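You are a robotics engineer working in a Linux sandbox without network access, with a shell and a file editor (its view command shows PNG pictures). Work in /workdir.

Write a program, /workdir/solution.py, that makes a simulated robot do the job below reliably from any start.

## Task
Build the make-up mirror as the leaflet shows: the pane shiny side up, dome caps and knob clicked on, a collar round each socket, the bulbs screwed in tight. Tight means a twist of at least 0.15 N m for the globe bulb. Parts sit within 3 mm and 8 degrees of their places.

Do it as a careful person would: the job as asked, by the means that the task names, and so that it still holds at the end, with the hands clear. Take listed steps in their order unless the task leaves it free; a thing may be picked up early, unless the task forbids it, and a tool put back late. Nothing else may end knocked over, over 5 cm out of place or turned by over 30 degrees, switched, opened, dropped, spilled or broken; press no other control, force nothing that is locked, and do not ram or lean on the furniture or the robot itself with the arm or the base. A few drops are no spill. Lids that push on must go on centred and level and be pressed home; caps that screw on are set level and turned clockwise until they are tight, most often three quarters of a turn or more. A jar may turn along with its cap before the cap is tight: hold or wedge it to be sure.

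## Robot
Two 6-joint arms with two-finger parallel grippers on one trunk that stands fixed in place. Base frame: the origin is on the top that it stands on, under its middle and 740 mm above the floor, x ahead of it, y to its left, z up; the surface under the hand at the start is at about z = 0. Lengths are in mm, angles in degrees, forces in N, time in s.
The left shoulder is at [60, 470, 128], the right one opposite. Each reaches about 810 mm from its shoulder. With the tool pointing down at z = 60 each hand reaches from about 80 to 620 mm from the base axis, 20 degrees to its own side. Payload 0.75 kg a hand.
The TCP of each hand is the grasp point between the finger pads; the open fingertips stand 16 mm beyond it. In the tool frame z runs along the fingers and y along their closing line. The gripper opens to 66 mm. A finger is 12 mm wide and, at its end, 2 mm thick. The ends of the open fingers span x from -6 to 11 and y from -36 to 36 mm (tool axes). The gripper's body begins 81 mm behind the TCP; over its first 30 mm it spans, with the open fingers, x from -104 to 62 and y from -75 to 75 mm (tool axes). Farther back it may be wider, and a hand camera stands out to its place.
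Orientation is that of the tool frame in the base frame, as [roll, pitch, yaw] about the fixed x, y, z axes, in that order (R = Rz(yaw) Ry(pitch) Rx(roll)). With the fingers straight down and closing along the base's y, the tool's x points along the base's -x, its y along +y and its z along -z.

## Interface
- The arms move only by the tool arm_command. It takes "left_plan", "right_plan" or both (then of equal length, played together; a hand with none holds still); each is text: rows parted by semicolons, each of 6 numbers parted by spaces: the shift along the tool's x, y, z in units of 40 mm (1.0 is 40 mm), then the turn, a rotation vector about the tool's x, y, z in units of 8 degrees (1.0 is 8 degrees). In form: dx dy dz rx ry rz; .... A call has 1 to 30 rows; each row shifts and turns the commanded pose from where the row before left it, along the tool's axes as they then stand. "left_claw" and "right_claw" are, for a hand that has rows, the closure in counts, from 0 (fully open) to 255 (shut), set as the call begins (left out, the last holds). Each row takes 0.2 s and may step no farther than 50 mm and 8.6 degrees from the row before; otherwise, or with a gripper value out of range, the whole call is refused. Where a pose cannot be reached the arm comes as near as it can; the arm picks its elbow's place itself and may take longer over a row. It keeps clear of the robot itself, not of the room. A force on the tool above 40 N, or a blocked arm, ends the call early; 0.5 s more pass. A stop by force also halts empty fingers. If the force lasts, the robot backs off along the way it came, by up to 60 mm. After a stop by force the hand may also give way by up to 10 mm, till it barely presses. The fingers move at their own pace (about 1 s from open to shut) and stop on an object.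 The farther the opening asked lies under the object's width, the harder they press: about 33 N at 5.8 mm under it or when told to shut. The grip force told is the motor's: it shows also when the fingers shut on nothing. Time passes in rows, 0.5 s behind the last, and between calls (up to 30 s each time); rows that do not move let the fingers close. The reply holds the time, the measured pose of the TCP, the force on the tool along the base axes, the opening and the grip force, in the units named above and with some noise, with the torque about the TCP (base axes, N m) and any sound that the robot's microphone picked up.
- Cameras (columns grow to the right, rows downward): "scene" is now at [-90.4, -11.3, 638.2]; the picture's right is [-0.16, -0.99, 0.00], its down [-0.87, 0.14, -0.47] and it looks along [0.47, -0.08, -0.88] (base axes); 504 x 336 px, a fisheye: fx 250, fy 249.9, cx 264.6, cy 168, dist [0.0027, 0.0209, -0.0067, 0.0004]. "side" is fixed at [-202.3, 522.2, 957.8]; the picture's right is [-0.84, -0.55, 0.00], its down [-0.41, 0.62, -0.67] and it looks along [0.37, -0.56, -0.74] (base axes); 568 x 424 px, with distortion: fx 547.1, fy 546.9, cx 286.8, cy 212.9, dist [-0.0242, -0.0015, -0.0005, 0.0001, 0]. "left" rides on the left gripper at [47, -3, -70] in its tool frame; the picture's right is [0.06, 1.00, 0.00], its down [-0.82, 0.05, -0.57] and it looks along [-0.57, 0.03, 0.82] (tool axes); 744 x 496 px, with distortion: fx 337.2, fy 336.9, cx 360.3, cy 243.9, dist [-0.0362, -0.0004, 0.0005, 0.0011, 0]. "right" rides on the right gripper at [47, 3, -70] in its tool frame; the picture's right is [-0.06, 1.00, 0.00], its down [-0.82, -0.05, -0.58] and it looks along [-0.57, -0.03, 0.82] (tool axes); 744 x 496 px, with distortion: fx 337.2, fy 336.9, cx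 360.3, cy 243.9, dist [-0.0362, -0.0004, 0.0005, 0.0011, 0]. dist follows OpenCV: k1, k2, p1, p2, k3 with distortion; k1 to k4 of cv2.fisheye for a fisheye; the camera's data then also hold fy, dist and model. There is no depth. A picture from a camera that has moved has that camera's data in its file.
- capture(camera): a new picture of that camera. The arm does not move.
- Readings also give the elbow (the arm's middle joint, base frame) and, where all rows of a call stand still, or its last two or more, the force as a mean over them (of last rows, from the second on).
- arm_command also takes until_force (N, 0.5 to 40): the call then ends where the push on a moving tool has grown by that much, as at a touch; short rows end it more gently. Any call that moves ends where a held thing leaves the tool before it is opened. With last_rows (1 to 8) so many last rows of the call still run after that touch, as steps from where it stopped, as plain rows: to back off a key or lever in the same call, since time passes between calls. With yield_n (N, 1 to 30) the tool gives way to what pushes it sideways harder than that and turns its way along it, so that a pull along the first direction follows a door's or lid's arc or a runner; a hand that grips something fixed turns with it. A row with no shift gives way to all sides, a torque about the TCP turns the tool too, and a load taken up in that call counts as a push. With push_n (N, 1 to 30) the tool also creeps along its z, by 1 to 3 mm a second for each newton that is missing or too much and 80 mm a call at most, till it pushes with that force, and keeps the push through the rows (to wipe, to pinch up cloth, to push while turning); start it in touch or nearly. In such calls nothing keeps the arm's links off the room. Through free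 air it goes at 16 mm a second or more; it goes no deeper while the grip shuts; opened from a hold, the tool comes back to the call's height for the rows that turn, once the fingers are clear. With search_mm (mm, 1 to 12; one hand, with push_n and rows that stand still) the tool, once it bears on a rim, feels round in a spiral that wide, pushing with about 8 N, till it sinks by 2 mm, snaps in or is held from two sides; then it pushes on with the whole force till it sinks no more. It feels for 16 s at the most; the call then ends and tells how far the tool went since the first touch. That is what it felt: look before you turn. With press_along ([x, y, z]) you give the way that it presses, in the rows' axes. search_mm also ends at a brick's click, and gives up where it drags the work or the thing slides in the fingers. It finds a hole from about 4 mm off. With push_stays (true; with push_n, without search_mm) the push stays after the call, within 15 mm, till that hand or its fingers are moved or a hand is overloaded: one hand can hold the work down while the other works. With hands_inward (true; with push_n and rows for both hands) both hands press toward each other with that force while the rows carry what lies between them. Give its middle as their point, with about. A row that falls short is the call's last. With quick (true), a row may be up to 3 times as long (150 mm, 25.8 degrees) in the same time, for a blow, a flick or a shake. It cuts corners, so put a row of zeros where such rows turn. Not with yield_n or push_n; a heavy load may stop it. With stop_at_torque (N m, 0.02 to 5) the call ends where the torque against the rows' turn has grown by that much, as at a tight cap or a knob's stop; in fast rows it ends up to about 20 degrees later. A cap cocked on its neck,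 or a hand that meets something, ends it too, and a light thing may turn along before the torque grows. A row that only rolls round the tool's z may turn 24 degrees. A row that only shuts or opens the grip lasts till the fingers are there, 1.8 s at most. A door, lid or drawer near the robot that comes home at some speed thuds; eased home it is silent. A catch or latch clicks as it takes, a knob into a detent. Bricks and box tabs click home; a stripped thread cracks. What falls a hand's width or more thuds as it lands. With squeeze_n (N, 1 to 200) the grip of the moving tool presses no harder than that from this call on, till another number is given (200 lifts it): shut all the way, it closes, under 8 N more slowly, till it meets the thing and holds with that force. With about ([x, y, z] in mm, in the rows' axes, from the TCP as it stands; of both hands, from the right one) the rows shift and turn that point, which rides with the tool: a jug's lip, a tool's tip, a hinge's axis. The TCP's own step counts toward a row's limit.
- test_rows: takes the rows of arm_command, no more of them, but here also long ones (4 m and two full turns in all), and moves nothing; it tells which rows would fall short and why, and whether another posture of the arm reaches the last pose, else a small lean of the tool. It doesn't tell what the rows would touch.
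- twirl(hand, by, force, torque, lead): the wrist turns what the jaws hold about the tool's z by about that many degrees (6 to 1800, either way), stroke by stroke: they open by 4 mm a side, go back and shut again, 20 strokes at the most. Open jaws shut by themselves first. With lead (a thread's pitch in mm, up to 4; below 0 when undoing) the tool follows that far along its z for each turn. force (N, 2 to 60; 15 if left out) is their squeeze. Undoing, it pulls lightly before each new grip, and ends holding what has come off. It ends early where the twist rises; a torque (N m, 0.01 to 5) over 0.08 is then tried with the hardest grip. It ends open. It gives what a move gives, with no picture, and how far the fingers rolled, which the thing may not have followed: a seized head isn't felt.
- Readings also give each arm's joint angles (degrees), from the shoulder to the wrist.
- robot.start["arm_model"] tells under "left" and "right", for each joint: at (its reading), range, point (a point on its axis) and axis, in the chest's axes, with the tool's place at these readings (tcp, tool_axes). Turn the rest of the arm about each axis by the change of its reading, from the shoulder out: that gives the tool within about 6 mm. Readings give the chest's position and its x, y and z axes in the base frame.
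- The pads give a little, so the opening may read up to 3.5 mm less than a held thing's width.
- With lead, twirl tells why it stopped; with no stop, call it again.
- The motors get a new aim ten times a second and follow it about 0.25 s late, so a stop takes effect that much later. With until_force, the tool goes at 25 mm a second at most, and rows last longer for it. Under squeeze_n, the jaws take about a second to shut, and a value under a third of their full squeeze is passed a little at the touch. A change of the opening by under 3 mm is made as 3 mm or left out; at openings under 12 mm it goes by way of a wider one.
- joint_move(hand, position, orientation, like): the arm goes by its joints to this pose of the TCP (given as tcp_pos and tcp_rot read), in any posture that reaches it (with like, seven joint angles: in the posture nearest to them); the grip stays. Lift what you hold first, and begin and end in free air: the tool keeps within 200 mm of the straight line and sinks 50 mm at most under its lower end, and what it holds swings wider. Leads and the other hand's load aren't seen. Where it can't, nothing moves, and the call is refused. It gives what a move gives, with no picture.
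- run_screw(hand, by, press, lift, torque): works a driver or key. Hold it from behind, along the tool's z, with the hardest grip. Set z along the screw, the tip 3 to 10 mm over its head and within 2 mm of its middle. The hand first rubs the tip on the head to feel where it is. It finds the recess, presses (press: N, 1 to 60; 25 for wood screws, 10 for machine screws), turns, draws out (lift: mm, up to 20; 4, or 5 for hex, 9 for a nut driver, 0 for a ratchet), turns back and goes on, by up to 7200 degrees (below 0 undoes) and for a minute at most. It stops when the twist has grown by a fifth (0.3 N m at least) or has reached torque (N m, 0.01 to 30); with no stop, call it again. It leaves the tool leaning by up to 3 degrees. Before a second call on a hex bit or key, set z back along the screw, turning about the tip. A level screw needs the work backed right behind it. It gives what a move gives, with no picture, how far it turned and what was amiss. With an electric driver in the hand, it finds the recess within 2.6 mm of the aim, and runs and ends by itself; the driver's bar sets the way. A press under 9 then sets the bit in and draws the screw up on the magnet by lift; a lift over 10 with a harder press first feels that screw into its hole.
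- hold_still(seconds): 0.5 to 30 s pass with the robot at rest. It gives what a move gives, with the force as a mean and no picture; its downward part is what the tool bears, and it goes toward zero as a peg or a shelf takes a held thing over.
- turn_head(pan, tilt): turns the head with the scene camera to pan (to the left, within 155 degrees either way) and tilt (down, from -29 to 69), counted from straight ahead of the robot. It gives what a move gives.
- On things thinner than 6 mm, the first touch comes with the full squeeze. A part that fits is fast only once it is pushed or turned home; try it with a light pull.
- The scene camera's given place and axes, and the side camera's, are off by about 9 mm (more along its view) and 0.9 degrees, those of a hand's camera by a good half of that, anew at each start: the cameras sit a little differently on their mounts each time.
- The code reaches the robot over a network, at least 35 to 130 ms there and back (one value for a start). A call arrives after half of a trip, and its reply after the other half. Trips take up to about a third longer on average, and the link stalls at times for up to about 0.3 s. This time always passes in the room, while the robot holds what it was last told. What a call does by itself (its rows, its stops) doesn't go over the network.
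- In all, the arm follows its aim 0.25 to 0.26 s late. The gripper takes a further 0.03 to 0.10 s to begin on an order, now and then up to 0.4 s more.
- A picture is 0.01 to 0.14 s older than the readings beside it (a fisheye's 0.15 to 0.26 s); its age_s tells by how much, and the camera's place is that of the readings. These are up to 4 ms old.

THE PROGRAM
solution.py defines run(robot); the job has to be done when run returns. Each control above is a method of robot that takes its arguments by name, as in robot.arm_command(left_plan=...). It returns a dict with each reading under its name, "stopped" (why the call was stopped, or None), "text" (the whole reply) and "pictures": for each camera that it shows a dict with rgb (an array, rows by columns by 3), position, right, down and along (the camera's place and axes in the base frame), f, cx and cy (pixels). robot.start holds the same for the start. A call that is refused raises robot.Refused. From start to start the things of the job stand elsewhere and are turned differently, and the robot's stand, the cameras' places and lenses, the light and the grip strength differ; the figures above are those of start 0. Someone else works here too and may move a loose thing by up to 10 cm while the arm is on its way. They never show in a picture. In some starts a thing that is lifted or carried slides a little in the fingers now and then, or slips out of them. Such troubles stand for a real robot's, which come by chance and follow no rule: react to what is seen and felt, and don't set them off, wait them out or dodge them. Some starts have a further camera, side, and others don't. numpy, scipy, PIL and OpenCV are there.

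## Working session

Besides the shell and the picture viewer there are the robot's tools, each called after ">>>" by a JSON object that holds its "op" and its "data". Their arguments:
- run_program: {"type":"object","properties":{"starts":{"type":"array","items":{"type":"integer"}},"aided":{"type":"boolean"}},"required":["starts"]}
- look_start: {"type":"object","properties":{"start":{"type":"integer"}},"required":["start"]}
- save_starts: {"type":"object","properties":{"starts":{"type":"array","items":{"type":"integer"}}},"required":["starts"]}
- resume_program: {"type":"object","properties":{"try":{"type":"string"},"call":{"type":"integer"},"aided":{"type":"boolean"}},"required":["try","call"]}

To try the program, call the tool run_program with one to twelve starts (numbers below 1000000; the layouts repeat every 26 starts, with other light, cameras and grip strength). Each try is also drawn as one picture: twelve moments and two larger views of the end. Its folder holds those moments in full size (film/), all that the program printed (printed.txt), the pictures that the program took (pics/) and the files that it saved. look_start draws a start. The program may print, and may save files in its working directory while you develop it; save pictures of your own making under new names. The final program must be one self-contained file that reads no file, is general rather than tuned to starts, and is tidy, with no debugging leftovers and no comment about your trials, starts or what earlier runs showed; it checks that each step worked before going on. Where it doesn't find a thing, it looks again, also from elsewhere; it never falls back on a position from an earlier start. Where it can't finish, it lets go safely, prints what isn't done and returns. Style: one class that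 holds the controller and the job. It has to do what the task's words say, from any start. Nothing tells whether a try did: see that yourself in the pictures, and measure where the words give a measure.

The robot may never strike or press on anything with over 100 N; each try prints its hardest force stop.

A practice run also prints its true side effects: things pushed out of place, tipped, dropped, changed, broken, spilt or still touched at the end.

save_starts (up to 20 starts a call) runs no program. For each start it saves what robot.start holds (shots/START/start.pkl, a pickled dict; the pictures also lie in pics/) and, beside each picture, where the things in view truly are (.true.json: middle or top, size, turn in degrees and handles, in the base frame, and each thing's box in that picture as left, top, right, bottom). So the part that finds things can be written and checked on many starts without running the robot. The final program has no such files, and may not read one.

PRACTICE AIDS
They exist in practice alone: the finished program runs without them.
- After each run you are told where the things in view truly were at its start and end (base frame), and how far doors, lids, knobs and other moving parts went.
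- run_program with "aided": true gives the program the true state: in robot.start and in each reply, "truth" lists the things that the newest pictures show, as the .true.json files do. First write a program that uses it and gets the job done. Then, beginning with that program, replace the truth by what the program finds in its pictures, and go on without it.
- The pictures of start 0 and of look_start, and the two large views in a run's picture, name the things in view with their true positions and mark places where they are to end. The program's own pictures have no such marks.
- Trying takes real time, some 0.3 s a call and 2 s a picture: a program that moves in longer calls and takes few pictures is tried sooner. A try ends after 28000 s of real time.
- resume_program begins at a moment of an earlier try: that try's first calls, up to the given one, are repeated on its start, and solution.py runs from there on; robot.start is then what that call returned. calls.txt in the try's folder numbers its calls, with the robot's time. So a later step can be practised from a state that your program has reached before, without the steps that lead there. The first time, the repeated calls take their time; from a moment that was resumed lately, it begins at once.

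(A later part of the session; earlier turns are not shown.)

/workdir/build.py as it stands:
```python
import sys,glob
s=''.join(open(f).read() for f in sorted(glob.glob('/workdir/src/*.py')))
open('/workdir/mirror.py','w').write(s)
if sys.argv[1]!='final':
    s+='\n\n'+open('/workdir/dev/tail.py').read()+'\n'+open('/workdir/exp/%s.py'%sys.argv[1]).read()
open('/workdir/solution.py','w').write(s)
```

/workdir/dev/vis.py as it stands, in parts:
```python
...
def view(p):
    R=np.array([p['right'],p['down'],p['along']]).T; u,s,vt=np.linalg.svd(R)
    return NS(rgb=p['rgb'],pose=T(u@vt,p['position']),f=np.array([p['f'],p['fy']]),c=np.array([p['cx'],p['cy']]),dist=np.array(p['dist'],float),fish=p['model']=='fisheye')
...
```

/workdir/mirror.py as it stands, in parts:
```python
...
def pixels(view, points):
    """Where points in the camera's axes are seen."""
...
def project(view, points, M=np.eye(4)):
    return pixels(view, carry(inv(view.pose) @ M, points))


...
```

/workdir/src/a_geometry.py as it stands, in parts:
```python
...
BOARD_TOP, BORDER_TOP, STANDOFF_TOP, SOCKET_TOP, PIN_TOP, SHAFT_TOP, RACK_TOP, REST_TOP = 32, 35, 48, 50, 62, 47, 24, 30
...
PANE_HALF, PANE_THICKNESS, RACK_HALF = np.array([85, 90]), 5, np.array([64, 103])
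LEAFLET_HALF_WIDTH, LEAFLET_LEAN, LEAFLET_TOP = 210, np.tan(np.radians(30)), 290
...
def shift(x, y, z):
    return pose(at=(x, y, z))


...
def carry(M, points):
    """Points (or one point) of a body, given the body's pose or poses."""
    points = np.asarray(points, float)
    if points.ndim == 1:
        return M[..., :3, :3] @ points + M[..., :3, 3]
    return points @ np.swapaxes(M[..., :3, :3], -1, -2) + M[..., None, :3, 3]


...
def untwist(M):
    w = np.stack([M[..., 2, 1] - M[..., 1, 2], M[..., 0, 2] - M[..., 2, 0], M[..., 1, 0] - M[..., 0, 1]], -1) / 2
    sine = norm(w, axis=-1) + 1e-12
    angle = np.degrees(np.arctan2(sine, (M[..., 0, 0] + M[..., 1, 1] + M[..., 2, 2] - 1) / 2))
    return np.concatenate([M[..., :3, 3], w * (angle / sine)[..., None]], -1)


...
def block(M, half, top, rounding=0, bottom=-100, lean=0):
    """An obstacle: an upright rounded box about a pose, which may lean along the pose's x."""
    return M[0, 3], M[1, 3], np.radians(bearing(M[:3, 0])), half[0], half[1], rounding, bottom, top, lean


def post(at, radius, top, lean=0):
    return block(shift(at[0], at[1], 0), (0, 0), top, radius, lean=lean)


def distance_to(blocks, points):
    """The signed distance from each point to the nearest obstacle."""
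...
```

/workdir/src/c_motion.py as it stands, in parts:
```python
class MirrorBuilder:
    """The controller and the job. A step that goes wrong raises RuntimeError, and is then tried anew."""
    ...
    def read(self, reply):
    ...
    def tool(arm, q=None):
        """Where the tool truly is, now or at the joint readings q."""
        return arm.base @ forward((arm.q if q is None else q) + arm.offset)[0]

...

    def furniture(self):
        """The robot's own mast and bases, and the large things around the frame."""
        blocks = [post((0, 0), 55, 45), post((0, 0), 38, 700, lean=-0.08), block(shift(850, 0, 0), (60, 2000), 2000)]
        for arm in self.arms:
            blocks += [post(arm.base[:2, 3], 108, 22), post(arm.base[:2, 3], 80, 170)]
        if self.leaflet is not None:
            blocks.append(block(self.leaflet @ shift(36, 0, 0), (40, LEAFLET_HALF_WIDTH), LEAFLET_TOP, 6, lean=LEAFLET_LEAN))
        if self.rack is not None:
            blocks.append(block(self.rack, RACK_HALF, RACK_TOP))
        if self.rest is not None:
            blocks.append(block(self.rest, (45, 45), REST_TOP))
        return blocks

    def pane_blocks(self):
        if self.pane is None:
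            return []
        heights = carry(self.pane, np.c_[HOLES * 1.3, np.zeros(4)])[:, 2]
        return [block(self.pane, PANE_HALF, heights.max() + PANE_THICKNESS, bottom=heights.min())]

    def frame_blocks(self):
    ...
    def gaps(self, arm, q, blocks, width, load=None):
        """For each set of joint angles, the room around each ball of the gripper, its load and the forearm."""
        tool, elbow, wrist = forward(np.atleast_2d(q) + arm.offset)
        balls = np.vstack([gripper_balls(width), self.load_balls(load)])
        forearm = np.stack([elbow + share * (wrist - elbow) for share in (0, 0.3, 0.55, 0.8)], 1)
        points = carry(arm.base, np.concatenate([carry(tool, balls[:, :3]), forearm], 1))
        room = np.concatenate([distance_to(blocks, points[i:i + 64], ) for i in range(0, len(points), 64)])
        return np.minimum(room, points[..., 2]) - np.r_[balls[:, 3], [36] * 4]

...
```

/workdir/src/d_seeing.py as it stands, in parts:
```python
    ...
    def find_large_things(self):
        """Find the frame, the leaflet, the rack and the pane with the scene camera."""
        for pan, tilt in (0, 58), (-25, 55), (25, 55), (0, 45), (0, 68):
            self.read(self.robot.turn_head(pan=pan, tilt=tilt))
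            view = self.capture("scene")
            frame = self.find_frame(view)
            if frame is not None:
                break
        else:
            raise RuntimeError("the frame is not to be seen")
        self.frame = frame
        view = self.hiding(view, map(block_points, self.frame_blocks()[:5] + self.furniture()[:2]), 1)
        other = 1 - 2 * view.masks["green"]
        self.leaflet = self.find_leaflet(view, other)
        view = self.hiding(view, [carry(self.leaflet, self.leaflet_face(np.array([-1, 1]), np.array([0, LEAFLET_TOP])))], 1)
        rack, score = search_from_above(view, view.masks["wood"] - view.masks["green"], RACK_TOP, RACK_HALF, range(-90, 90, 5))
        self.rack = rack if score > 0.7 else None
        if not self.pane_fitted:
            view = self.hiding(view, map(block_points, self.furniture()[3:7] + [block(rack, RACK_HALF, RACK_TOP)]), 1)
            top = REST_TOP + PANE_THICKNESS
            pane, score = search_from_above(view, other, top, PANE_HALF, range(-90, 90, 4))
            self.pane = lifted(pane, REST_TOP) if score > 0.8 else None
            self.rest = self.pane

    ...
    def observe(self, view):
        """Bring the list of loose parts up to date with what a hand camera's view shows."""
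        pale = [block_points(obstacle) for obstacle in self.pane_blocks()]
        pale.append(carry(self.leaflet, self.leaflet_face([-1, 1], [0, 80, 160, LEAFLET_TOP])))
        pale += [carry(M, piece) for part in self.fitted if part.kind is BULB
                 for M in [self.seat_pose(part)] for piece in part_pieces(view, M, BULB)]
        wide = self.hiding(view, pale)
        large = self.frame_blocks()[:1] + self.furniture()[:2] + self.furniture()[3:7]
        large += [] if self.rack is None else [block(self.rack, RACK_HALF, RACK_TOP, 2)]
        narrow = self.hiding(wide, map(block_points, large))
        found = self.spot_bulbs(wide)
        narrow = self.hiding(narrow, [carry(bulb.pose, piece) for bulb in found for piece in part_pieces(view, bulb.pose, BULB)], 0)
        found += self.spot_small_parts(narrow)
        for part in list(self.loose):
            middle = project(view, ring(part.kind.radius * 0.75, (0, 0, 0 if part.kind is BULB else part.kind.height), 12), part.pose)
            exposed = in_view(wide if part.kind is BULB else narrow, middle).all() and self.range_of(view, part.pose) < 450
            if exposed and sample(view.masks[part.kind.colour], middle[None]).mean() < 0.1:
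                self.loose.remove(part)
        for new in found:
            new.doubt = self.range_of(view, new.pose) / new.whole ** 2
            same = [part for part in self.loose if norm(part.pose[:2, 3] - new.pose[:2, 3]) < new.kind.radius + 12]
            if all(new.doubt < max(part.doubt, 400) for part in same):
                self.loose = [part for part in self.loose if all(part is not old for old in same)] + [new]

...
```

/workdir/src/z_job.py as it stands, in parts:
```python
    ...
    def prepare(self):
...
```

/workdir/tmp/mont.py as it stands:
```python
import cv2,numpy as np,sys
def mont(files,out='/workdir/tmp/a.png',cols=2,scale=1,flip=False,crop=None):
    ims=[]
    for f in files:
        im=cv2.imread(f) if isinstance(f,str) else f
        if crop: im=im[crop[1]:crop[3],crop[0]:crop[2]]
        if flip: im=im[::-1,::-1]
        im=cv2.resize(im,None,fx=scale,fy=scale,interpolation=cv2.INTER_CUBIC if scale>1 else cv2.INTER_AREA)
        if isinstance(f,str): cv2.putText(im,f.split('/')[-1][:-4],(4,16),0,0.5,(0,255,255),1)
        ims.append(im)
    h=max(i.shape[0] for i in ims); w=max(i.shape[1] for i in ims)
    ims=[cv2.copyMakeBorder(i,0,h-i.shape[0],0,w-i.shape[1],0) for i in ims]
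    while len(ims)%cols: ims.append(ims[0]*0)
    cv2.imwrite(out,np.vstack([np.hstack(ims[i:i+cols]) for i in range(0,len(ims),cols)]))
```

View /workdir/tmp/a.png

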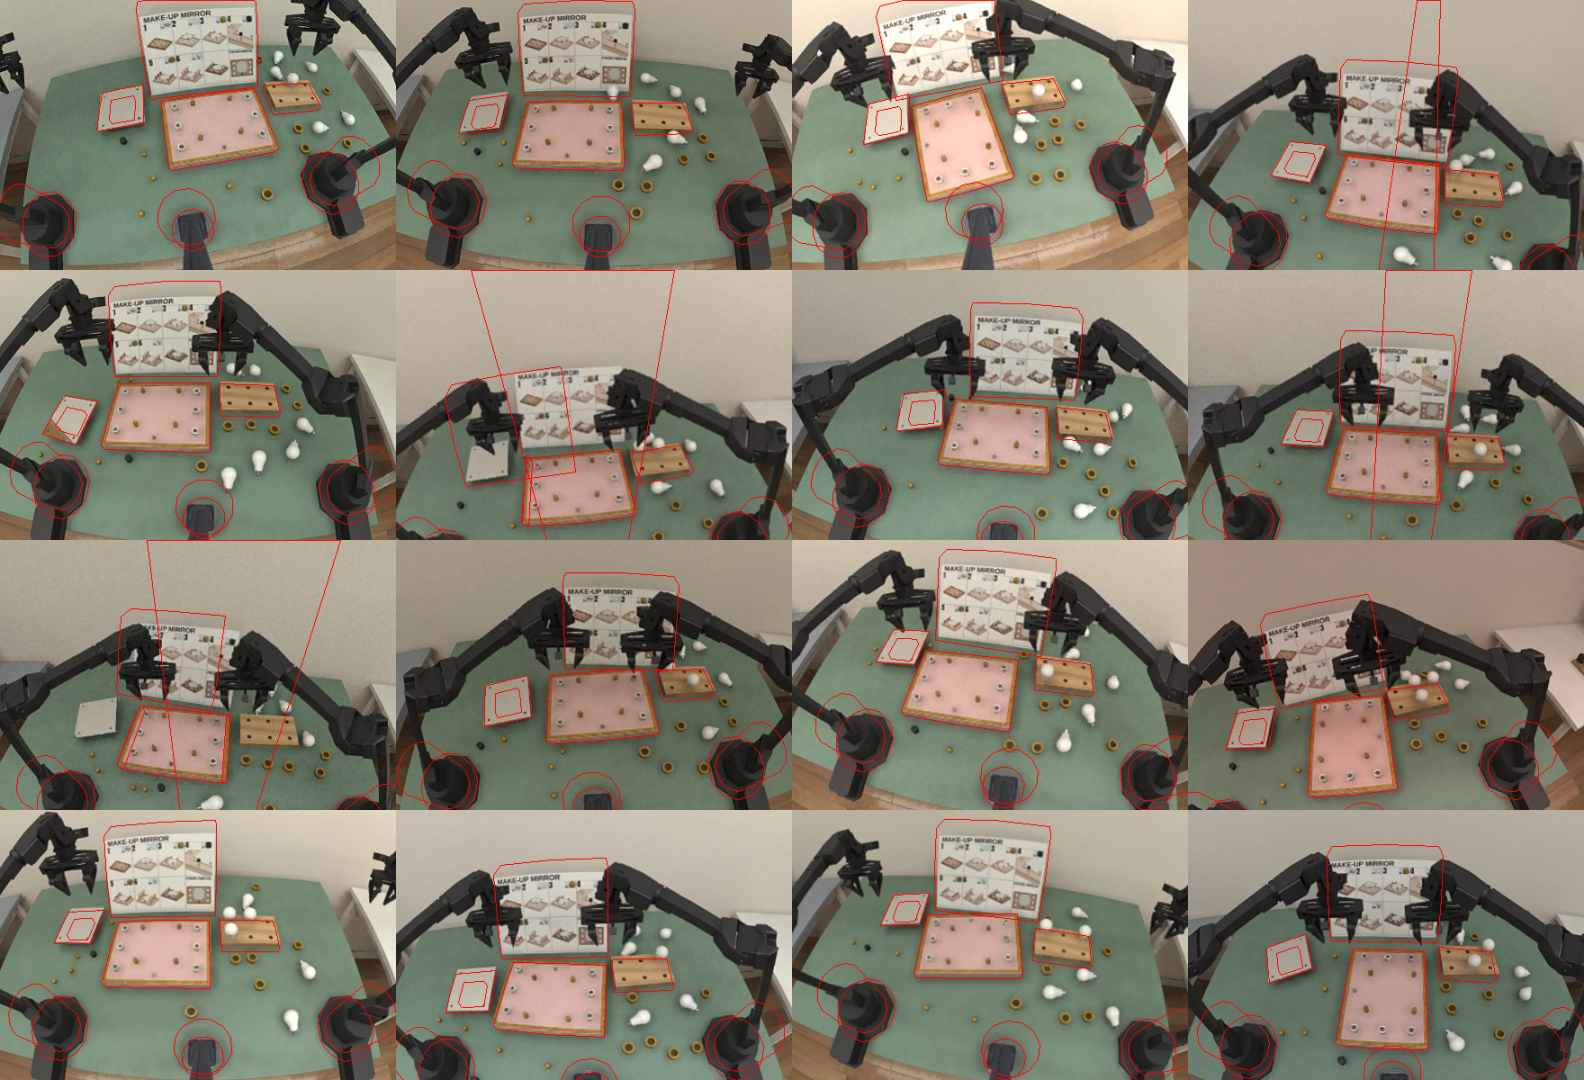

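```bash
cd /workdir; python - <<'E'
s=open('src/c_motion.py').read()
a=s.index('    def furniture(self):'); b=s.index('    def pane_blocks')
s=s[:a]+'''    def base_blocks(self):
        return [post(arm.base[:2, 3], radius, top) for arm in self.arms for radius, top in ((108, 22), (80, 170))]

    def mast_blocks(self):
        foot = (self.left.base[:2, 3] + self.right.base[:2, 3]) / 2 - (60, 0)
        return [post(foot, 55, 45), post(foot, 38, 700, lean=-0.08)]

    def rack_blocks(self):
        return [] if self.rack is None else [block(self.rack, RACK_HALF, RACK_TOP)]

    def furniture(self):
        blocks = self.base_blocks() + self.mast_blocks() + self.rack_blocks() + [block(shift(850, 0, 0), (60, 2000), 2000)]
        if self.leaflet is not None:
            blocks.append(block(self.leaflet @ shift(36, 0, 0), (40, LEAFLET_HALF_WIDTH), LEAFLET_TOP, 6, lean=LEAFLET_LEAN))
        if self.rest is not None:
            blocks.append(block(self.rest, (45, 45), REST_TOP))
        return blocks

'''+s[b:]
s=s.replace("distance_to(blocks, points[i:i + 64], )","distance_to(blocks, points[i:i + 64])")
open('src/c_motion.py','w').write(s)
s=open('src/d_seeing.py').read()
s=s.replace("self.frame_blocks()[:5] + self.furniture()[:2]), 1)","self.frame_blocks()[:1] + self.base_blocks()), 1)")
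s=s.replace("map(block_points, self.furniture()[3:7] + [block(rack, RACK_HALF, RACK_TOP)]), 1)","map(block_points, self.rack_blocks()), 1)")
s=s.replace('''        large = self.frame_blocks()[:1] + self.furniture()[:2] + self.furniture()[3:7]
        large += [] if self.rack is None else [block(self.rack, RACK_HALF, RACK_TOP, 2)]
''','''        large = self.frame_blocks() + self.rack_blocks() + self.base_blocks() + self.mast_blocks()
''')
open('src/d_seeing.py','w').write(s)
E
python build.py prep
```

```text
(no output)
```

>>> {"op": "run_program", "data": {"starts": [0,6,11,24]}}

```text
start 0: the program ran to its end; ended at 93 s after 62 calls; force stops 0; side effects: none; picture: runs/009_start0/film.png
truly, at the start (base frame, mm): mirror frame middle [326.0, -133.0, 31.0], turned -89.0 degrees; mirror pane middle [456.0, 193.0, 33.0], turned -88.0 degrees; socket collar middle [188.0, -418.0, 8.0], turned 68.0 degrees; socket collar middle [655.0, -400.0, 8.0], turned 86.0 degrees; socket collar middle [270.0, -423.0, 8.0], turned -12.0 degrees; socket collar middle [61.0, -234.0, 8.0], turned -155.0 degrees; socket collar middle [438.0, -651.0, 8.0], turned -72.0 degrees; socket collar middle [177.0, -613.0, 8.0], turned 61.0 degrees; dome cap middle [111.0, -127.0, 8.0], turned 49.0 degrees; dome cap middle [174.0, 94.0, 8.0], turned 177.0 degrees; dome cap middle [69.0, 141.0, 8.0], turned 53.0 degrees; dome cap middle [262.0, 118.0, 8.0], turned 88.0 degrees; dimmer knob middle [323.0, 188.0, 9.0], turned 58.0 degrees; globe bulb middle [650.0, -491.0, 18.0], turned 145.0 degrees; globe bulb middle [256.0, -519.0, 18.0], turned -90.0 degrees; globe bulb middle [288.0, -674.0, 18.0], turned 5.0 degrees
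truly, at the end (base frame, mm): mirror frame middle [326.0, -133.0, 31.0], turned -89.0 degrees; mirror pane middle [456.0, 193.0, 33.0], turned -88.0 degrees; socket collar middle [188.0, -418.0, 8.0], turned 68.0 degrees; socket collar middle [655.0, -400.0, 8.0], turned 86.0 degrees; socket collar middle [270.0, -423.0, 8.0], turned -12.0 degrees; socket collar middle [61.0, -234.0, 8.0], turned -155.0 degrees; socket collar middle [438.0, -651.0, 8.0], turned -72.0 degrees; socket collar middle [177.0, -613.0, 8.0], turned 61.0 degrees; dome cap middle [111.0, -127.0, 8.0], turned 49.0 degrees; dome cap middle [174.0, 94.0, 8.0], turned 177.0 degrees; dome cap middle [69.0, 141.0, 8.0], turned 53.0 degrees; dome cap middle [262.0, 118.0, 8.0], turned 88.0 degrees; dimmer knob middle [323.0, 188.0, 9.0], turned 58.0 degrees; globe bulb middle [650.0, -491.0, 18.0], turned 145.0 degrees; globe bulb middle [256.0, -519.0, 18.0], turned -90.0 degrees; globe bulb middle [288.0, -674.0, 18.0], turned 5.0 degrees
[92 c62 p29] checkpoint prep
bulb(673,-494,23|73) bulb(475,-465,66|2) bulb(584,-639,23|71) bulb(565,-433,20|72) bulb(265,-499,21|68) bulb(282,-671,22|71) coll(663,-394,-0) coll(196,-415,-0) coll(68,-232,-1) coll(188,-609,-0) coll(278,-419,-0) coll(448,-646,-0) dome(262,119,-0) dome(69,138,0) dome(177,95,-0) dome(116,-128,0) knob(323,191,-0) missing [] cpu 7

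start 6: the program ran to its end; ended at 50 s after 29 calls; force stops 0; side effects: none; picture: runs/009_start6/film.png
truly, at the start (base frame, mm): mirror frame middle [345.0, 50.0, 31.0], turned -90.0 degrees; mirror pane middle [415.0, 349.0, 33.0], turned -74.0 degrees; socket collar middle [86.0, -333.0, 8.0], turned -109.0 degrees; socket collar middle [256.0, -173.0, 8.0], turned -25.0 degrees; socket collar middle [159.0, -312.0, 8.0], turned -91.0 degrees; socket collar middle [82.0, -105.0, 8.0], turned 63.0 degrees; socket collar middle [220.0, -270.0, 8.0], turned 169.0 degrees; socket collar middle [268.0, -442.0, 8.0], turned -78.0 degrees; dome cap middle [124.0, 303.0, 8.0], turned 8.0 degrees; dome cap middle [358.0, 253.0, 8.0], turned -151.0 degrees; dome cap middle [530.0, 171.0, 8.0], turned -19.0 degrees; dome cap middle [330.0, 486.0, 8.0], turned -158.0 degrees; dimmer knob middle [507.0, 251.0, 9.0], turned -17.0 degrees; globe bulb middle [321.0, -215.0, 18.0], turned -114.0 degrees; globe bulb middle [625.0, -304.0, 18.0], turned 107.0 degrees; globe bulb middle [96.0, -238.0, 18.0], turned -73.0 degrees
truly, at the end (base frame, mm): mirror frame middle [345.0, 50.0, 31.0], turned -90.0 degrees; mirror pane middle [415.0, 349.0, 33.0], turned -74.0 degrees; socket collar middle [86.0, -333.0, 8.0], turned -109.0 degrees; socket collar middle [256.0, -173.0, 8.0], turned -25.0 degrees; socket collar middle [159.0, -312.0, 8.0], turned -91.0 degrees; socket collar middle [82.0, -105.0, 8.0], turned 63.0 degrees; socket collar middle [220.0, -270.0, 8.0], turned 169.0 degrees; socket collar middle [268.0, -442.0, 8.0], turned -78.0 degrees; dome cap middle [124.0, 303.0, 8.0], turned 8.0 degrees; dome cap middle [530.0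, 171.0, 8.0], turned -19.0 degrees; dome cap middle [330.0, 486.0, 8.0], turned -158.0 degrees; dimmer knob middle [507.0, 251.0, 9.0], turned -17.0 degrees; globe bulb middle [321.0, -215.0, 18.0], turned -114.0 degrees; globe bulb middle [625.0, -304.0, 18.0], turned 107.0 degrees; globe bulb middle [96.0, -238.0, 18.0], turned -73.0 degrees; globe bulb middle [503.0, -473.0, 18.0], turned -136.0 degrees
Traceback (most recent call last):
  File "solution.py", line 1087, in run
    b.prepare()
    ~~~~~~~~~^^
  File "solution.py", line 1038, in prepare
    self.calibrate(arm)
    ~~~~~~~~~~~~~~^^^^^
  File "solution.py", line 899, in calibrate
    raise RuntimeError("the %s arm could not be calibrated" % arm.name)
RuntimeError: the left arm could not be calibrated
[50 c29 p13] checkpoint prep
 missing ['dome cap', 'knob', 'collar', 'bulb'] cpu 4

start 11: the program ran to its end; ended at 78 s after 52 calls; force stops 0; side effects: none; picture: runs/009_start11/film.png
truly, at the start (base frame, mm): mirror frame middle [298.0, 9.0, 31.0], turned -8.0 degrees; mirror pane middle [436.0, 373.0, 33.0], turned -99.0 degrees; socket collar middle [310.0, -219.0, 8.0], turned 19.0 degrees; socket collar middle [174.0, -345.0, 8.0], turned -22.0 degrees; socket collar middle [236.0, -288.0, 8.0], turned 22.0 degrees; socket collar middle [233.0, -197.0, 8.0], turned 40.0 degrees; socket collar middle [532.0, -347.0, 8.0], turned 160.0 degrees; socket collar middle [239.0, -459.0, 8.0], turned -90.0 degrees; dome cap middle [453.0, 191.0, 8.0], turned 17.0 degrees; dome cap middle [241.0, 195.0, 8.0], turned -152.0 degrees; dome cap middle [198.0, 253.0, 8.0], turned -32.0 degrees; dome cap middle [150.0, 325.0, 8.0], turned -105.0 degrees; dimmer knob middle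 [295.0, 455.0, 9.0], turned 22.0 degrees; globe bulb middle [431.0, -473.0, 18.0], turned -78.0 degrees; globe bulb middle [385.0, -268.0, 48.0], turned -91.0 degrees; globe bulb middle [554.0, -436.0, 18.0], turned 52.0 degrees
truly, at the end (base frame, mm): mirror frame middle [298.0, 9.0, 31.0], turned -8.0 degrees; mirror pane middle [436.0, 373.0, 33.0], turned -99.0 degrees; socket collar middle [310.0, -219.0, 8.0], turned 19.0 degrees; socket collar middle [174.0, -345.0, 8.0], turned -22.0 degrees; socket collar middle [236.0, -288.0, 8.0], turned 22.0 degrees; socket collar middle [233.0, -197.0, 8.0], turned 40.0 degrees; socket collar middle [532.0, -347.0, 8.0], turned 160.0 degrees; socket collar middle [239.0, -459.0, 8.0], turned -90.0 degrees; dome cap middle [241.0, 195.0, 8.0], turned -152.0 degrees; dome cap middle [198.0, 253.0, 8.0], turned -32.0 degrees; dome cap middle [150.0, 325.0, 8.0], turned -105.0 degrees; dimmer knob middle [295.0, 455.0, 9.0], turned 22.0 degrees; globe bulb middle [431.0, -473.0, 18.0], turned -78.0 degrees; globe bulb middle [385.0, -268.0, 48.0], turned -91.0 degrees; globe bulb middle [554.0, -436.0, 18.0], turned 52.0 degrees; globe bulb middle [545.0, -254.0, 18.0], turned -14.0 degrees
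[77 c52 p24] checkpoint prep
bulb(398,-259,66|2) bulb(473,-258,67|2) bulb(545,-250,23|71) bulb(474,-332,66) bulb(446,-447,23|69) bulb(564,-438,21|98) coll(323,-212,-0) coll(246,-192,-0) coll(549,-335,-0) coll(252,-282,-1) coll(190,-339,-1) coll(257,-453,-0) dome(460,201,-0) dome(203,258,-0) dome(155,329,-0) dome(247,201,-0) knob(298,462,-0) missing [] cpu 7

start 24: the program ran to its end; ended at 75 s after 54 calls; force stops 0; side effects: none; picture: runs/009_start24/film.png
truly, at the start (base frame, mm): mirror frame middle [320.0, 160.0, 31.0], turned -96.0 degrees; mirror pane middle [462.0, 487.0, 33.0], turned -82.0 degrees; socket collar middle [95.0, 2.0, 8.0], turned -16.0 degrees; socket collar middle [70.0, -195.0, 8.0], turned 31.0 degrees; socket collar middle [85.0, -119.0, 8.0], turned 152.0 degrees; socket collar middle [576.0, -160.0, 8.0], turned -145.0 degrees; socket collar middle [202.0, -135.0, 8.0], turned -172.0 degrees; socket collar middle [244.0, -221.0, 8.0], turned -129.0 degrees; dome cap middle [194.0, 486.0, 8.0], turned -11.0 degrees; dome cap middle [95.0, 333.0, 8.0], turned -171.0 degrees; dome cap middle [99.0, 249.0, 8.0], turned -176.0 degrees; dome cap middle [311.0, 473.0, 8.0], turned -45.0 degrees; dimmer knob middle [267.0, 439.0, 9.0], turned 15.0 degrees; globe bulb middle [338.0, -215.0, 26.0], turned 179.0 degrees; globe bulb middle [378.0, -332.0, 18.0], turned -88.0 degrees; globe bulb middle [156.0, -278.0, 18.0], turned 102.0 degrees
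truly, at the end (base frame, mm): mirror frame middle [320.0, 160.0, 31.0], turned -96.0 degrees; mirror pane middle [462.0, 487.0, 33.0], turned -82.0 degrees; socket collar middle [95.0, 2.0, 8.0], turned -16.0 degrees; socket collar middle [70.0, -195.0, 8.0], turned 31.0 degrees; socket collar middle [85.0, -119.0, 8.0], turned 152.0 degrees; socket collar middle [576.0, -160.0, 8.0], turned -145.0 degrees; socket collar middle [202.0, -135.0, 8.0], turned -172.0 degrees; socket collar middle [244.0, -221.0, 8.0], turned -129.0 degrees; dome cap middle [194.0, 486.0, 8.0], turned -11.0 degrees; dome cap middle [95.0, 333.0, 8.0], turned -171.0 degrees; dome cap middle [99.0, 249.0, 8.0], turned -176.0 degrees; dome cap middle [311.0, 473.0, 8.0], turned -45.0 degrees; dimmer knob middle [267.0, 439.0, 9.0], turned 15.0 degrees; globe bulb middle [338.0, -215.0, 26.0], turned 179.0 degrees; globe bulb middle [378.0, -332.0, 18.0], turned -88.0 degrees; globe bulb middle [156.0, -278.0, 18.0], turned 102.0 degrees
[75 c54 p25] checkpoint prep
bulb(327,-220,21|94) bulb(285,-122,19|72) bulb(576,-318,23|71) bulb(166,-298,22|67) bulb(368,-341,22|71) bulb(257,-388,21|70) coll(76,-197,-0) coll(92,-121,-0) coll(103,0,-0) coll(585,-168,-0) coll(252,-225,-1) coll(211,-139,-1) dome(110,330,-0) dome(327,467,-0) dome(111,246,-0) dome(212,484,-0) knob(283,434,-0) missing [] cpu 7
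```

```bash
cd /workdir; wc -l src/*; ls runs/009_start6 runs/009_start6/pics | head -24; head -5 runs/009_start6/calls.txt | cut -c1-200; cat > dev/replay.py <<'E'
import sys,pickle,glob,cv2,numpy as np; sys.path[:0]=['/workdir/tmp','/workdir']
from mont import mont
np.set_printoptions(precision=2,suppress=True,linewidth=200)
def load(run):
    f=open(f'/workdir/runs/{run}/log.pkl','rb'); L=[]
    while True:
        try: L.append(pickle.load(f))
        except EOFError: break
    pics=sorted(p for p in glob.glob(f'/workdir/runs/{run}/pics/*.png'))
    n=sum(e[0]=='capture' for e in L); pics=pics[len(pics)-n:]; i=0
    for name,k,r in L:
        if name=='capture': r['file']=pics[i]; i+=1
        if name=='start':
            for p in r.get('pictures',{}).values(): p['rgb']=cv2.imdecode(p['rgb'],1)
    return L
class End(BaseException): pass
class Replay:
    class Refused(Exception): pass
    def __init__(s,run,stop=None): s.L=load(run); s.start=s.L[0][2]; s.n=0; s.time=0; s.pics=0; s.stop=stop
    def __getattr__(s,name):
        def g(**k):
            s.n+=1
            if s.n>=len(s.L) or s.n==s.stop: raise End('end')
            n,kk,r=s.L[s.n]
            if n!=name: raise End(f'diverged at {s.n}: {name} vs {n}')
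            if 'refused' in r: raise s.Refused(r['refused'])
            s.time=r.get('time',s.time); s.last=r
            if n=='capture':
                s.pics+=1; s.file=r['file']; c=kk['camera']; return dict(r,pictures={c:dict(r['pictures'][c],rgb=cv2.imread(r['file'])[...,::-1].copy())})
            return r
        return g
def draw(m,view,items,zoom=1,hidden=True):
    im=np.clip(view.image[...,::-1]-6,0,255).astype(np.uint8).copy()
    if hidden: cv2.drawContours(im,cv2.findContours(view.hidden,cv2.RETR_LIST,cv2.CHAIN_APPROX_NONE)[0],-1,(255,0,255),1)
    im=cv2.resize(im,None,fx=zoom,fy=zoom,interpolation=cv2.INTER_CUBIC)
    for traces,M,col in items:
        for t in traces(view,M):
            if len(t[0]):
                for u in m.project(view,t[0],M):
                    if abs(u).max()<2000: cv2.circle(im,tuple(int(round((a*zoom+(zoom-1)/2)*8)) for a in u),8,col,-1,shift=3)
    return im
E
cat > dev/c3.py <<'E'
from replay import *; import mirror as m
b=m.MirrorBuilder(Replay(sys.argv[1])); out=[]
f0=m.fit
def fit(view,tr,start,spread,*a):
    r=f0(view,tr,start,spread,*a)
    if spread[0]==30: print(r.count,round(r.share,2),end=' | '); fit.last=(view,r)
    return r
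m.fit=fit; a0=b.adjust
def adjust(arm,shots,view,corners):
    ok=a0(arm,shots,view,corners); q,c=(np.array(x) for x in zip(*shots)); off=m.untwist(m.inv(b.tool(arm,q))@c@m.inv(arm.mount))
    print(ok,abs(off).max(0),None if corners is None else (m.pixels(view,m.carry(m.inv(arm.mount),m.FINGER_CORNERS))-corners).ravel(),arm.offset); out.append(draw(m,view,[(m.frame_traces,fit.last[1].pose,(255,0,0))])); return ok
b.adjust=adjust
try: b.prepare()
except (End,RuntimeError) as e: print(e)
mont(out[:12],cols=4,scale=.5)
E
cd dev; python c3.py 009_start6; python c3.py 009_start0 | grep True
```

```text
  248 src/a_geometry.py
  292 src/b_vision.py
  234 src/c_motion.py
  256 src/d_seeing.py
   14 src/z_job.py
 1044 total
runs/009_start6:
calls.txt
film
film.png
log.pkl
pics
prep.ck
printed.txt
solution.py

runs/009_start6/pics:
000_left.json
000_left.png
000_right.json
000_right.png
000_scene.json
000_scene.png
000_side.json
000_side.png
005_scene.json
005_scene.png
007_left.json
007_left.png
010_left.json
1 2.9 s arm_command
2 5.7 s arm_command
3 6.8 s turn_head
4 6.9 s capture
5 11.8 s arm_command
66 0.19 | 70 0.24 | 71 0.21 | 63 0.21 | 91 0.21 | 312 0.92 | False [0.01 0.01 0.01 0.   0.   0.  ] None [ 0.    1.74 -1.15 -2.3   2.95 -3.09]
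307 0.74 | 351 0.86 | False [0.05 0.06 0.04 0.01 0.   0.  ] None [ 0.   -0.43  0.19 -2.38  3.67 -2.6 ]
95 0.26 | 294 0.87 | False [1.39 0.14 0.23 1.62 0.11 1.03] None [ 0.   -0.59 -3.66 -2.73  5.92 -2.86]
289 0.91 | 51 0.15 | False [8.39 0.22 4.89 2.69 1.03 1.87] None [ 0.    1.82 -2.45 -1.97  3.76 -2.53]
212 0.88 | 209 0.86 | False [7.98 4.4  7.03 2.79 1.   1.99] None [ 0.    0.68 -1.37 -1.91  3.78 -2.32]
345 0.85 | 345 0.85 | False [4.1  5.45 9.29 2.69 1.12 2.  ] [-0.28 -0.12 -0.55  0.05 -0.07 -0.08  0.12 -0.2 ] [ 0.    0.27 -0.93 -2.37  3.83 -2.33]
55 0.18 | 288 0.91 | False [ 7.37  7.59 12.83  2.64  1.23  2.04] [-0.72 -0.3  -0.96 -0.06  0.25 -0.22  0.4  -0.23] [ 0.   -0.57 -0.11 -2.67  3.89 -2.56]
129 0.38 | 295 0.86 | False [ 7.02  7.52 12.3   2.64  1.21  2.13] [-0.96 -0.64 -1.13  0.2   0.38 -0.33  0.42 -0.13] [ 0.   -0.45 -0.33 -2.62  3.98 -2.42]
128 0.41 | 247 0.86 | False [ 7.48  7.73 12.57  2.64  1.28  2.06] [-0.94 -0.61 -1.12  0.22  0.39 -0.31  0.42 -0.11] [ 0.   -0.53 -0.24 -2.63  3.94 -2.51]
57 0.2 | 254 0.89 | False [ 7.66  7.68 12.52  2.65  1.28  2.05] [-1.27 -0.68 -1.43  0.19  0.39 -0.38  0.41 -0.12] [ 0.   -0.54 -0.21 -2.64  3.92 -2.54]
the left arm could not be calibrated
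314 0.9 | 313 0.9 | True [0.45 1.13 0.25 0.11 0.03 0.05] [-0.09  0.38 -0.35 -0.54  0.48  0.08  0.19 -0.11] [ 0.    0.39 -0.04 -0.09 -1.87  2.45]
273 0.9 | 272 0.9 | True [0.48 1.02 0.21 0.12 0.04 0.06] [-0.94  0.52 -0.29 -0.5  -0.05  0.07  0.04 -0.23] [ 0.   -0.56  0.   -2.39 -0.55  0.44]
```

```bash
cd /workdir/dev; cat > c4.py <<'E'
from replay import *; import mirror as m
for run in sys.argv[1:]:
    b=m.MirrorBuilder(Replay(run)); a0=b.adjust; S={}; d0=b.drive; G=[]
    def drive(arm,goals,*a):
        r=d0(arm,goals,*a); drive.goal=np.atleast_2d(goals)[-1]; drive.r=r; return r
    b.drive=drive
    def adjust(arm,shots,view,corners):
        ok=a0(arm,shots,view,corners); S.setdefault(arm.name,[]).append((view.q,view.q-arm.q,drive.goal-view.q,b.robot.last['pictures'][arm.name].get('age_s'))); S[arm.name+'s']=shots; return ok
    b.adjust=adjust
    try: b.prepare()
    except (End,RuntimeError) as e: print(e)
    for arm in b.arms:
        if arm.name in S:
            q,c=(np.array(x) for x in zip(*S[arm.name+'s'])); off=m.untwist(m.inv(b.tool(arm,q))@c@m.inv(arm.mount))
            for s,o in zip(S[arm.name],off): print(s[0].round(),s[1],s[2],s[3],o)
E
python c4.py 009_start6 009_start0
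```

```text
the left arm could not be calibrated
[-53. -13.  90.  -2.  84.   7.] [ 0.11 -0.24  0.37 -0.06 -0.11  0.1 ] [ 0.57 -0.74 -0.46 -0.94  0.39  0.79] 0.134 [-0.54  0.28  0.15 -0.11 -0.01  0.  ]
[ -7.   6.  89. -39.  92.  99.] [ 0.3  -0.08  0.27 -0.04  0.07  0.39] [-0.25 -0.02 -0.3  -0.28 -0.08 -0.67] 0.118 [-0.23 -0.46  0.34  0.07  0.11 -0.1 ]
[-20.  47.  31. -40. 116. 101.] [ 0.22 -0.22  0.99  0.27 -0.17  0.58] [-0.21  0.86 -1.88 -0.1   0.49 -0.79] 0.137 [ 7.66 -7.68 12.52  2.65 -1.28 -2.05]
[-62.  17.  43.  10. 103. 152.] [ 0.3  -0.19  0.3   0.03 -0.08  0.23] [-0.57 -0.64  0.85  0.26 -0.53 -0.29] 0.131 [-0.3   1.47 -0.31 -0.01 -0.08  0.03]
[ -43.   25.   59.  -19.   92. -104.] [ 0.12  0.25 -0.45  0.01  0.22 -0.18] [-0.09 -0.17  0.31 -0.03 -0.09 -0.2 ] 0.113 [-1.29  1.68 -0.48  0.05  0.09  0.48]
[-16. -32. 125. -36.  68.  68.] [ 0.2  -0.32  0.39  0.01  0.05  0.16] [ 0.14  0.61 -0.38 -0.37  0.1   0.33] 0.138 [-0.73  0.36  0.33  0.03 -0.16 -0.04]
[-77.  12.  86.  26.  77. -78.] [-0.04  0.03  0.03  0.08 -0.03 -0.14] [-3.11  2.45 -1.94  3.83  0.54 -7.89] 0.116 [-0.38  1.66  0.41 -0.06  0.04  0.07]
[-48. -32. 133. -11.  40.  17.] [ 0.1  -0.26  0.33 -0.23 -0.01  0.25] [ 0.05  0.41 -0.49 -0.66  0.31  0.7 ] 0.113 [-1.46 -0.18  0.56  0.1  -0.22  0.25]
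[-33.  22.  56. -20. 100.  83.] [ 0.19 -0.31  0.54  0.07 -0.07  0.27] [-0.28  0.49 -0.81  0.01  0.3  -0.47] 0.142 [ 0.32 -0.03 -0.2  -0.09  0.09 -0.11]
[-57.   9.  83.   4.  69. 167.] [ 0.27  0.    0.02 -0.04  0.03  0.29] [-0.36 -0.29  0.32  0.21 -0.46 -0.54] 0.112 [-0.58  0.27 -0.   -0.02  0.01 -0.05]
[-30.  43.  30. -41. 103.  79.] [ 0.05  1.21 -2.18 -0.23  0.78 -0.57] [-0.02 -0.82  1.72 -0.11 -0.62  0.39] 0.03 [-0.07 -0.21  0.06  0.01  0.02 -0.02]
[-46.   7.  75. -21.  76.  45.] [ 0.2   0.27 -0.14 -0.01 -0.14  0.02] [-0.51 -0.71  0.88  0.64 -0.49 -0.25] 0.046 [-0.21  0.03 -0.25  0.05 -0.03 -0.05]
[-58.  36.  43. -10.  83.  31.] [ 0.15  0.44 -0.8  -0.01  0.34  0.1 ] [-0.17 -0.01  0.02 -0.01  0.14 -0.18] 0.035 [ 0.25 -1.13  0.09 -0.11 -0.03 -0.03]
[-75.  21.  74.  17.  59. -36.] [ 0.05 -0.14  0.41  0.11 -0.36 -0.08] [-0.19 -0.18  0.1   0.19 -0.02 -0.07] 0.037 [-0.45  0.2   0.23  0.04  0.03  0.02]
[-77.  18.  77.  18.  59. -38.] [ 0.11 -0.08  0.23 -0.07 -0.25  0.1 ] [-13.88 -23.8   25.09  14.54  -1.52 -19.55] 0.029 [-0.06  0.16  0.1   0.01  0.01  0.04]
[-77.  18.  77.  18.  59. -38.] [ 0.07 -0.04  0.18  0.07 -0.17 -0.05] [ -6.92  26.1  -42.89   9.32  30.46 -28.23] 0.024 [-0.07  0.09  0.1  -0.01  0.    0.03]
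[ 73.  47.  30. -25. 121. 123.] [ 0.08  0.23 -0.36 -0.16  0.14  0.23] [-0.09  0.7  -1.55 -1.02  0.99 -0.51] 0.029 [-0.07  0.08  0.16 -0.07 -0.03  0.03]
[ 77.  29.  60. -27. 103. 112.] [ 0.06  0.06 -0.06  0.09  0.02 -0.02] [  4.21 -19.53  31.62  -2.74 -19.65 -11.33] 0.023 [ 0.18  0.41  0.21  0.01 -0.02 -0.03]
[ 77.  29.  60. -27. 103. 112.] [ 0.06  0.04 -0.03  0.09 -0.01 -0.01] [ 35.69 -66.44  68.86 -12.54 -18.96 -26.98] 0.025 [ 0.05  0.31  0.1  -0.01 -0.01 -0.02]
[ 29. -21.  96.  14.  91. -45.] [ 0.    0.23 -0.17  0.05 -0.01 -0.1 ] [-0.05 -0.2   0.48  0.01  0.    0.35] 0.02 [-0.48  0.12 -0.12 -0.09  0.04  0.06]
[  29.   36.   33.   20.  121. -112.] [ 0.14  0.77 -1.35  0.09  0.46  0.23] [-0.06 -0.13 -0.17 -0.06  0.14 -0.07] 0.021 [-0.43  0.7   0.12  0.01  0.03 -0.01]
[  64.    2.   65.  -15.  100. -136.] [ 0.19  0.33 -0.34 -0.11  0.05  0.07] [ 0.1  -0.23  0.11 -0.14  0.17 -0.07] 0.041 [ 0.03  1.02 -0.18  0.12 -0.02 -0.03]
```

```bash
cd /workdir/dev; python - <<'E'
from replay import *
import re
for run in('009_start0','009_start6','009_start11','009_start24'):
  for i,(n,k,r) in enumerate(load(run)):
    if n=='arm_command':
        t=r['text']; t=[l for l in t.split('\n') if not re.match(r'(left|right)[_ ](tcp|force|ft|grip|grasp|joint|elbow|mean)|chest|head|time',l)]
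        h='left' if 'left_plan' in k else 'right'
        if len(' '.join(t))>60: print(run,i,h,r[h+'_tcp_pos'],r[h+'_elbow'],t)
print(r['text'])
E
python c3.py 009_start6 >/dev/null
```

```text
009_start0 13 left [236.7, -40.0, 194.1] [95.0, 322.1, 394.0] ["left hand out of reach, approached as far as the arm can: row 2 (row 2: the arm would meet the robot's body; short by 38.0 mm and 2.0 degrees)"]
009_start0 15 left [236.7, -39.8, 194.2] [95.0, 323.1, 394.2] ["left hand out of reach, approached as far as the arm can: row 1 (row 1: the arm would meet the robot's body; short by 17.0 mm and 4.0 degrees)"]
009_start0 36 right [251.5, -48.1, 195.9] [105.0, -279.2, 361.8] ["right hand out of reach, approached as far as the arm can: row 4 (row 4: the arm would meet the robot's body; short by 10.0 mm and 5.0 degrees)"]
009_start0 38 right [251.4, -48.2, 196.1] [105.1, -278.8, 363.0] ["right hand out of reach, approached as far as the arm can: row 1 (row 1: the arm would meet the robot's body; short by 21.0 mm and 4.0 degrees)"]
009_start0 54 right [103.0, -180.2, 315.8] [71.9, -420.0, 428.9] ["right hand out of reach, approached as far as the arm can: row 5 (row 5: the arm would meet the robot's body; short by 21.0 mm and 2.0 degrees)"]
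009_start0 60 right [125.4, -665.8, 310.7] [41.1, -429.0, 430.1] ["right hand out of reach, approached as far as the arm can: row 19 (row 19: the arm would meet the robot's body; short by 5.0 mm and 1.0 degrees)"]
009_start6 5 left [266.3, -3.5, 188.6] [115.1, 233.1, 313.0] ["left hand out of reach, approached as far as the arm can: row 16 (row 16: the arm would meet the robot's body; short by 15.0 mm and 1.0 degrees)"]
009_start6 7 left [266.5, -3.6, 188.7] [115.1, 233.1, 313.0] ["left hand out of reach, approached as far as the arm can: row 1 (row 1: the arm would meet the robot's body; short by 25.0 mm and 4.0 degrees)"]
009_start6 22 left [245.6, 62.0, 188.2] [88.0, 351.1, 407.9] ["left hand out of reach, approached as far as the arm can: row 12 (row 12: the arm would meet the robot's body; short by 8.0 mm and 2.0 degrees)"]
009_start11 7 left [220.7, -5.5, 231.9] [107.9, 262.9, 348.0] ["left hand out of reach, approached as far as the arm can: row 2 (row 2: the arm would meet the robot's body; short by 12.0 mm and 2.0 degrees)"]
009_start11 27 left [131.6, 190.7, 322.7] [70.8, 423.1, 429.9] ["left hand out of reach, approached as far as the arm can: row 3 (row 3: the arm would meet the robot's body; short by 25.0 mm and 0.0 degrees)"]
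009_start11 29 left [131.8, 188.3, 323.3] [71.9, 421.1, 429.9] ["left hand out of reach, approached as far as the arm can: row 1 (row 1: the arm would meet the robot's body; short by 4.0 mm and 2.0 degrees)"]
009_start11 36 right [262.6, 8.6, 208.1] [113.1, -242.1, 324.9] ["right hand out of reach, approached as far as the arm can: row 15 (row 15: the arm would meet the robot's body; short by 20.0 mm and 2.0 degrees)"]
009_start11 38 right [263.1, 9.3, 207.7] [113.2, -242.1, 324.1] ["right hand out of reach, approached as far as the arm can: row 1 (row 1: the arm would meet the robot's body; short by 23.0 mm and 4.0 degrees)"]
009_start24 5 left [239.2, 49.6, 238.4] [107.9, 264.0, 348.2] ["left hand out of reach, approached as far as the arm can: row 14 (row 14: the arm would meet the robot's body; short by 12.0 mm and 1.0 degrees)"]
009_start24 7 left [239.5, 49.5, 238.2] [108.1, 263.0, 348.0] ["left hand out of reach, approached as far as the arm can: row 1 (row 1: the arm would meet the robot's body; short by 26.0 mm and 4.0 degrees)"]
009_start24 25 left [133.3, 179.7, 318.8] [74.9, 408.0, 427.1] ["left hand out of reach, approached as far as the arm can: row 4 (row 4: the arm would meet the robot's body; short by 30.0 mm and 2.0 degrees)"]
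009_start24 31 left [119.1, 668.9, 319.9] [40.1, 428.0, 430.1] ["left hand out of reach, approached as far as the arm can: row 19 (row 19: the arm would meet the robot's body; short by 11.0 mm and 1.0 degrees)"]
009_start24 34 right [245.3, -18.9, 213.2] [81.0, -380.0, 419.1] ["right hand out of reach, approached as far as the arm can: row 14 (row 14: the arm would meet the robot's body; short by 6.0 mm and 1.0 degrees)"]
time: 75.4
left_tcp_pos: [350.7, 532.3, 339.5]
left_tcp_rot: [176.9, 4.2, 150.5]
left_force: [-1.9, -0.3, -0.8]
left_ft_torque: [0.03, 0.05, 0.01]
left_gripper_width: 66.0
left_grasp_force: 0.0
left_joint angles: [-12.4, -11.6, 0.0, 81.2, 0.5, 105.2, -41.7]
left_elbow: [57.9, 470.2, 433.9]
right_tcp_pos: [350.7, -529.9, 337.2]
right_tcp_rot: [175.4, 2.1, 105.1]
right_force: [1.9, -0.9, -3.7]
right_ft_torque: [0.12, 0.23, 0.01]
right_gripper_width: 66.0
right_grasp_force: 0.0
right_joint angles: [-11.8, -11.7, 0.0, 81.8, 0.3, 104.9, 63.1]
right_elbow: [57.0, -469.0, 434.1]
right joints allow a turn about the tool's z of: [110.0, -230.0]
chest position: [-0.0, -0.1, 128.0]
chest axes: [[1.0, 0.0, 0.0], [0.0, 1.0, 0.0], [0.0, 0.0, 1.0]]
head pan, tilt: [0.0, 58.0]
```

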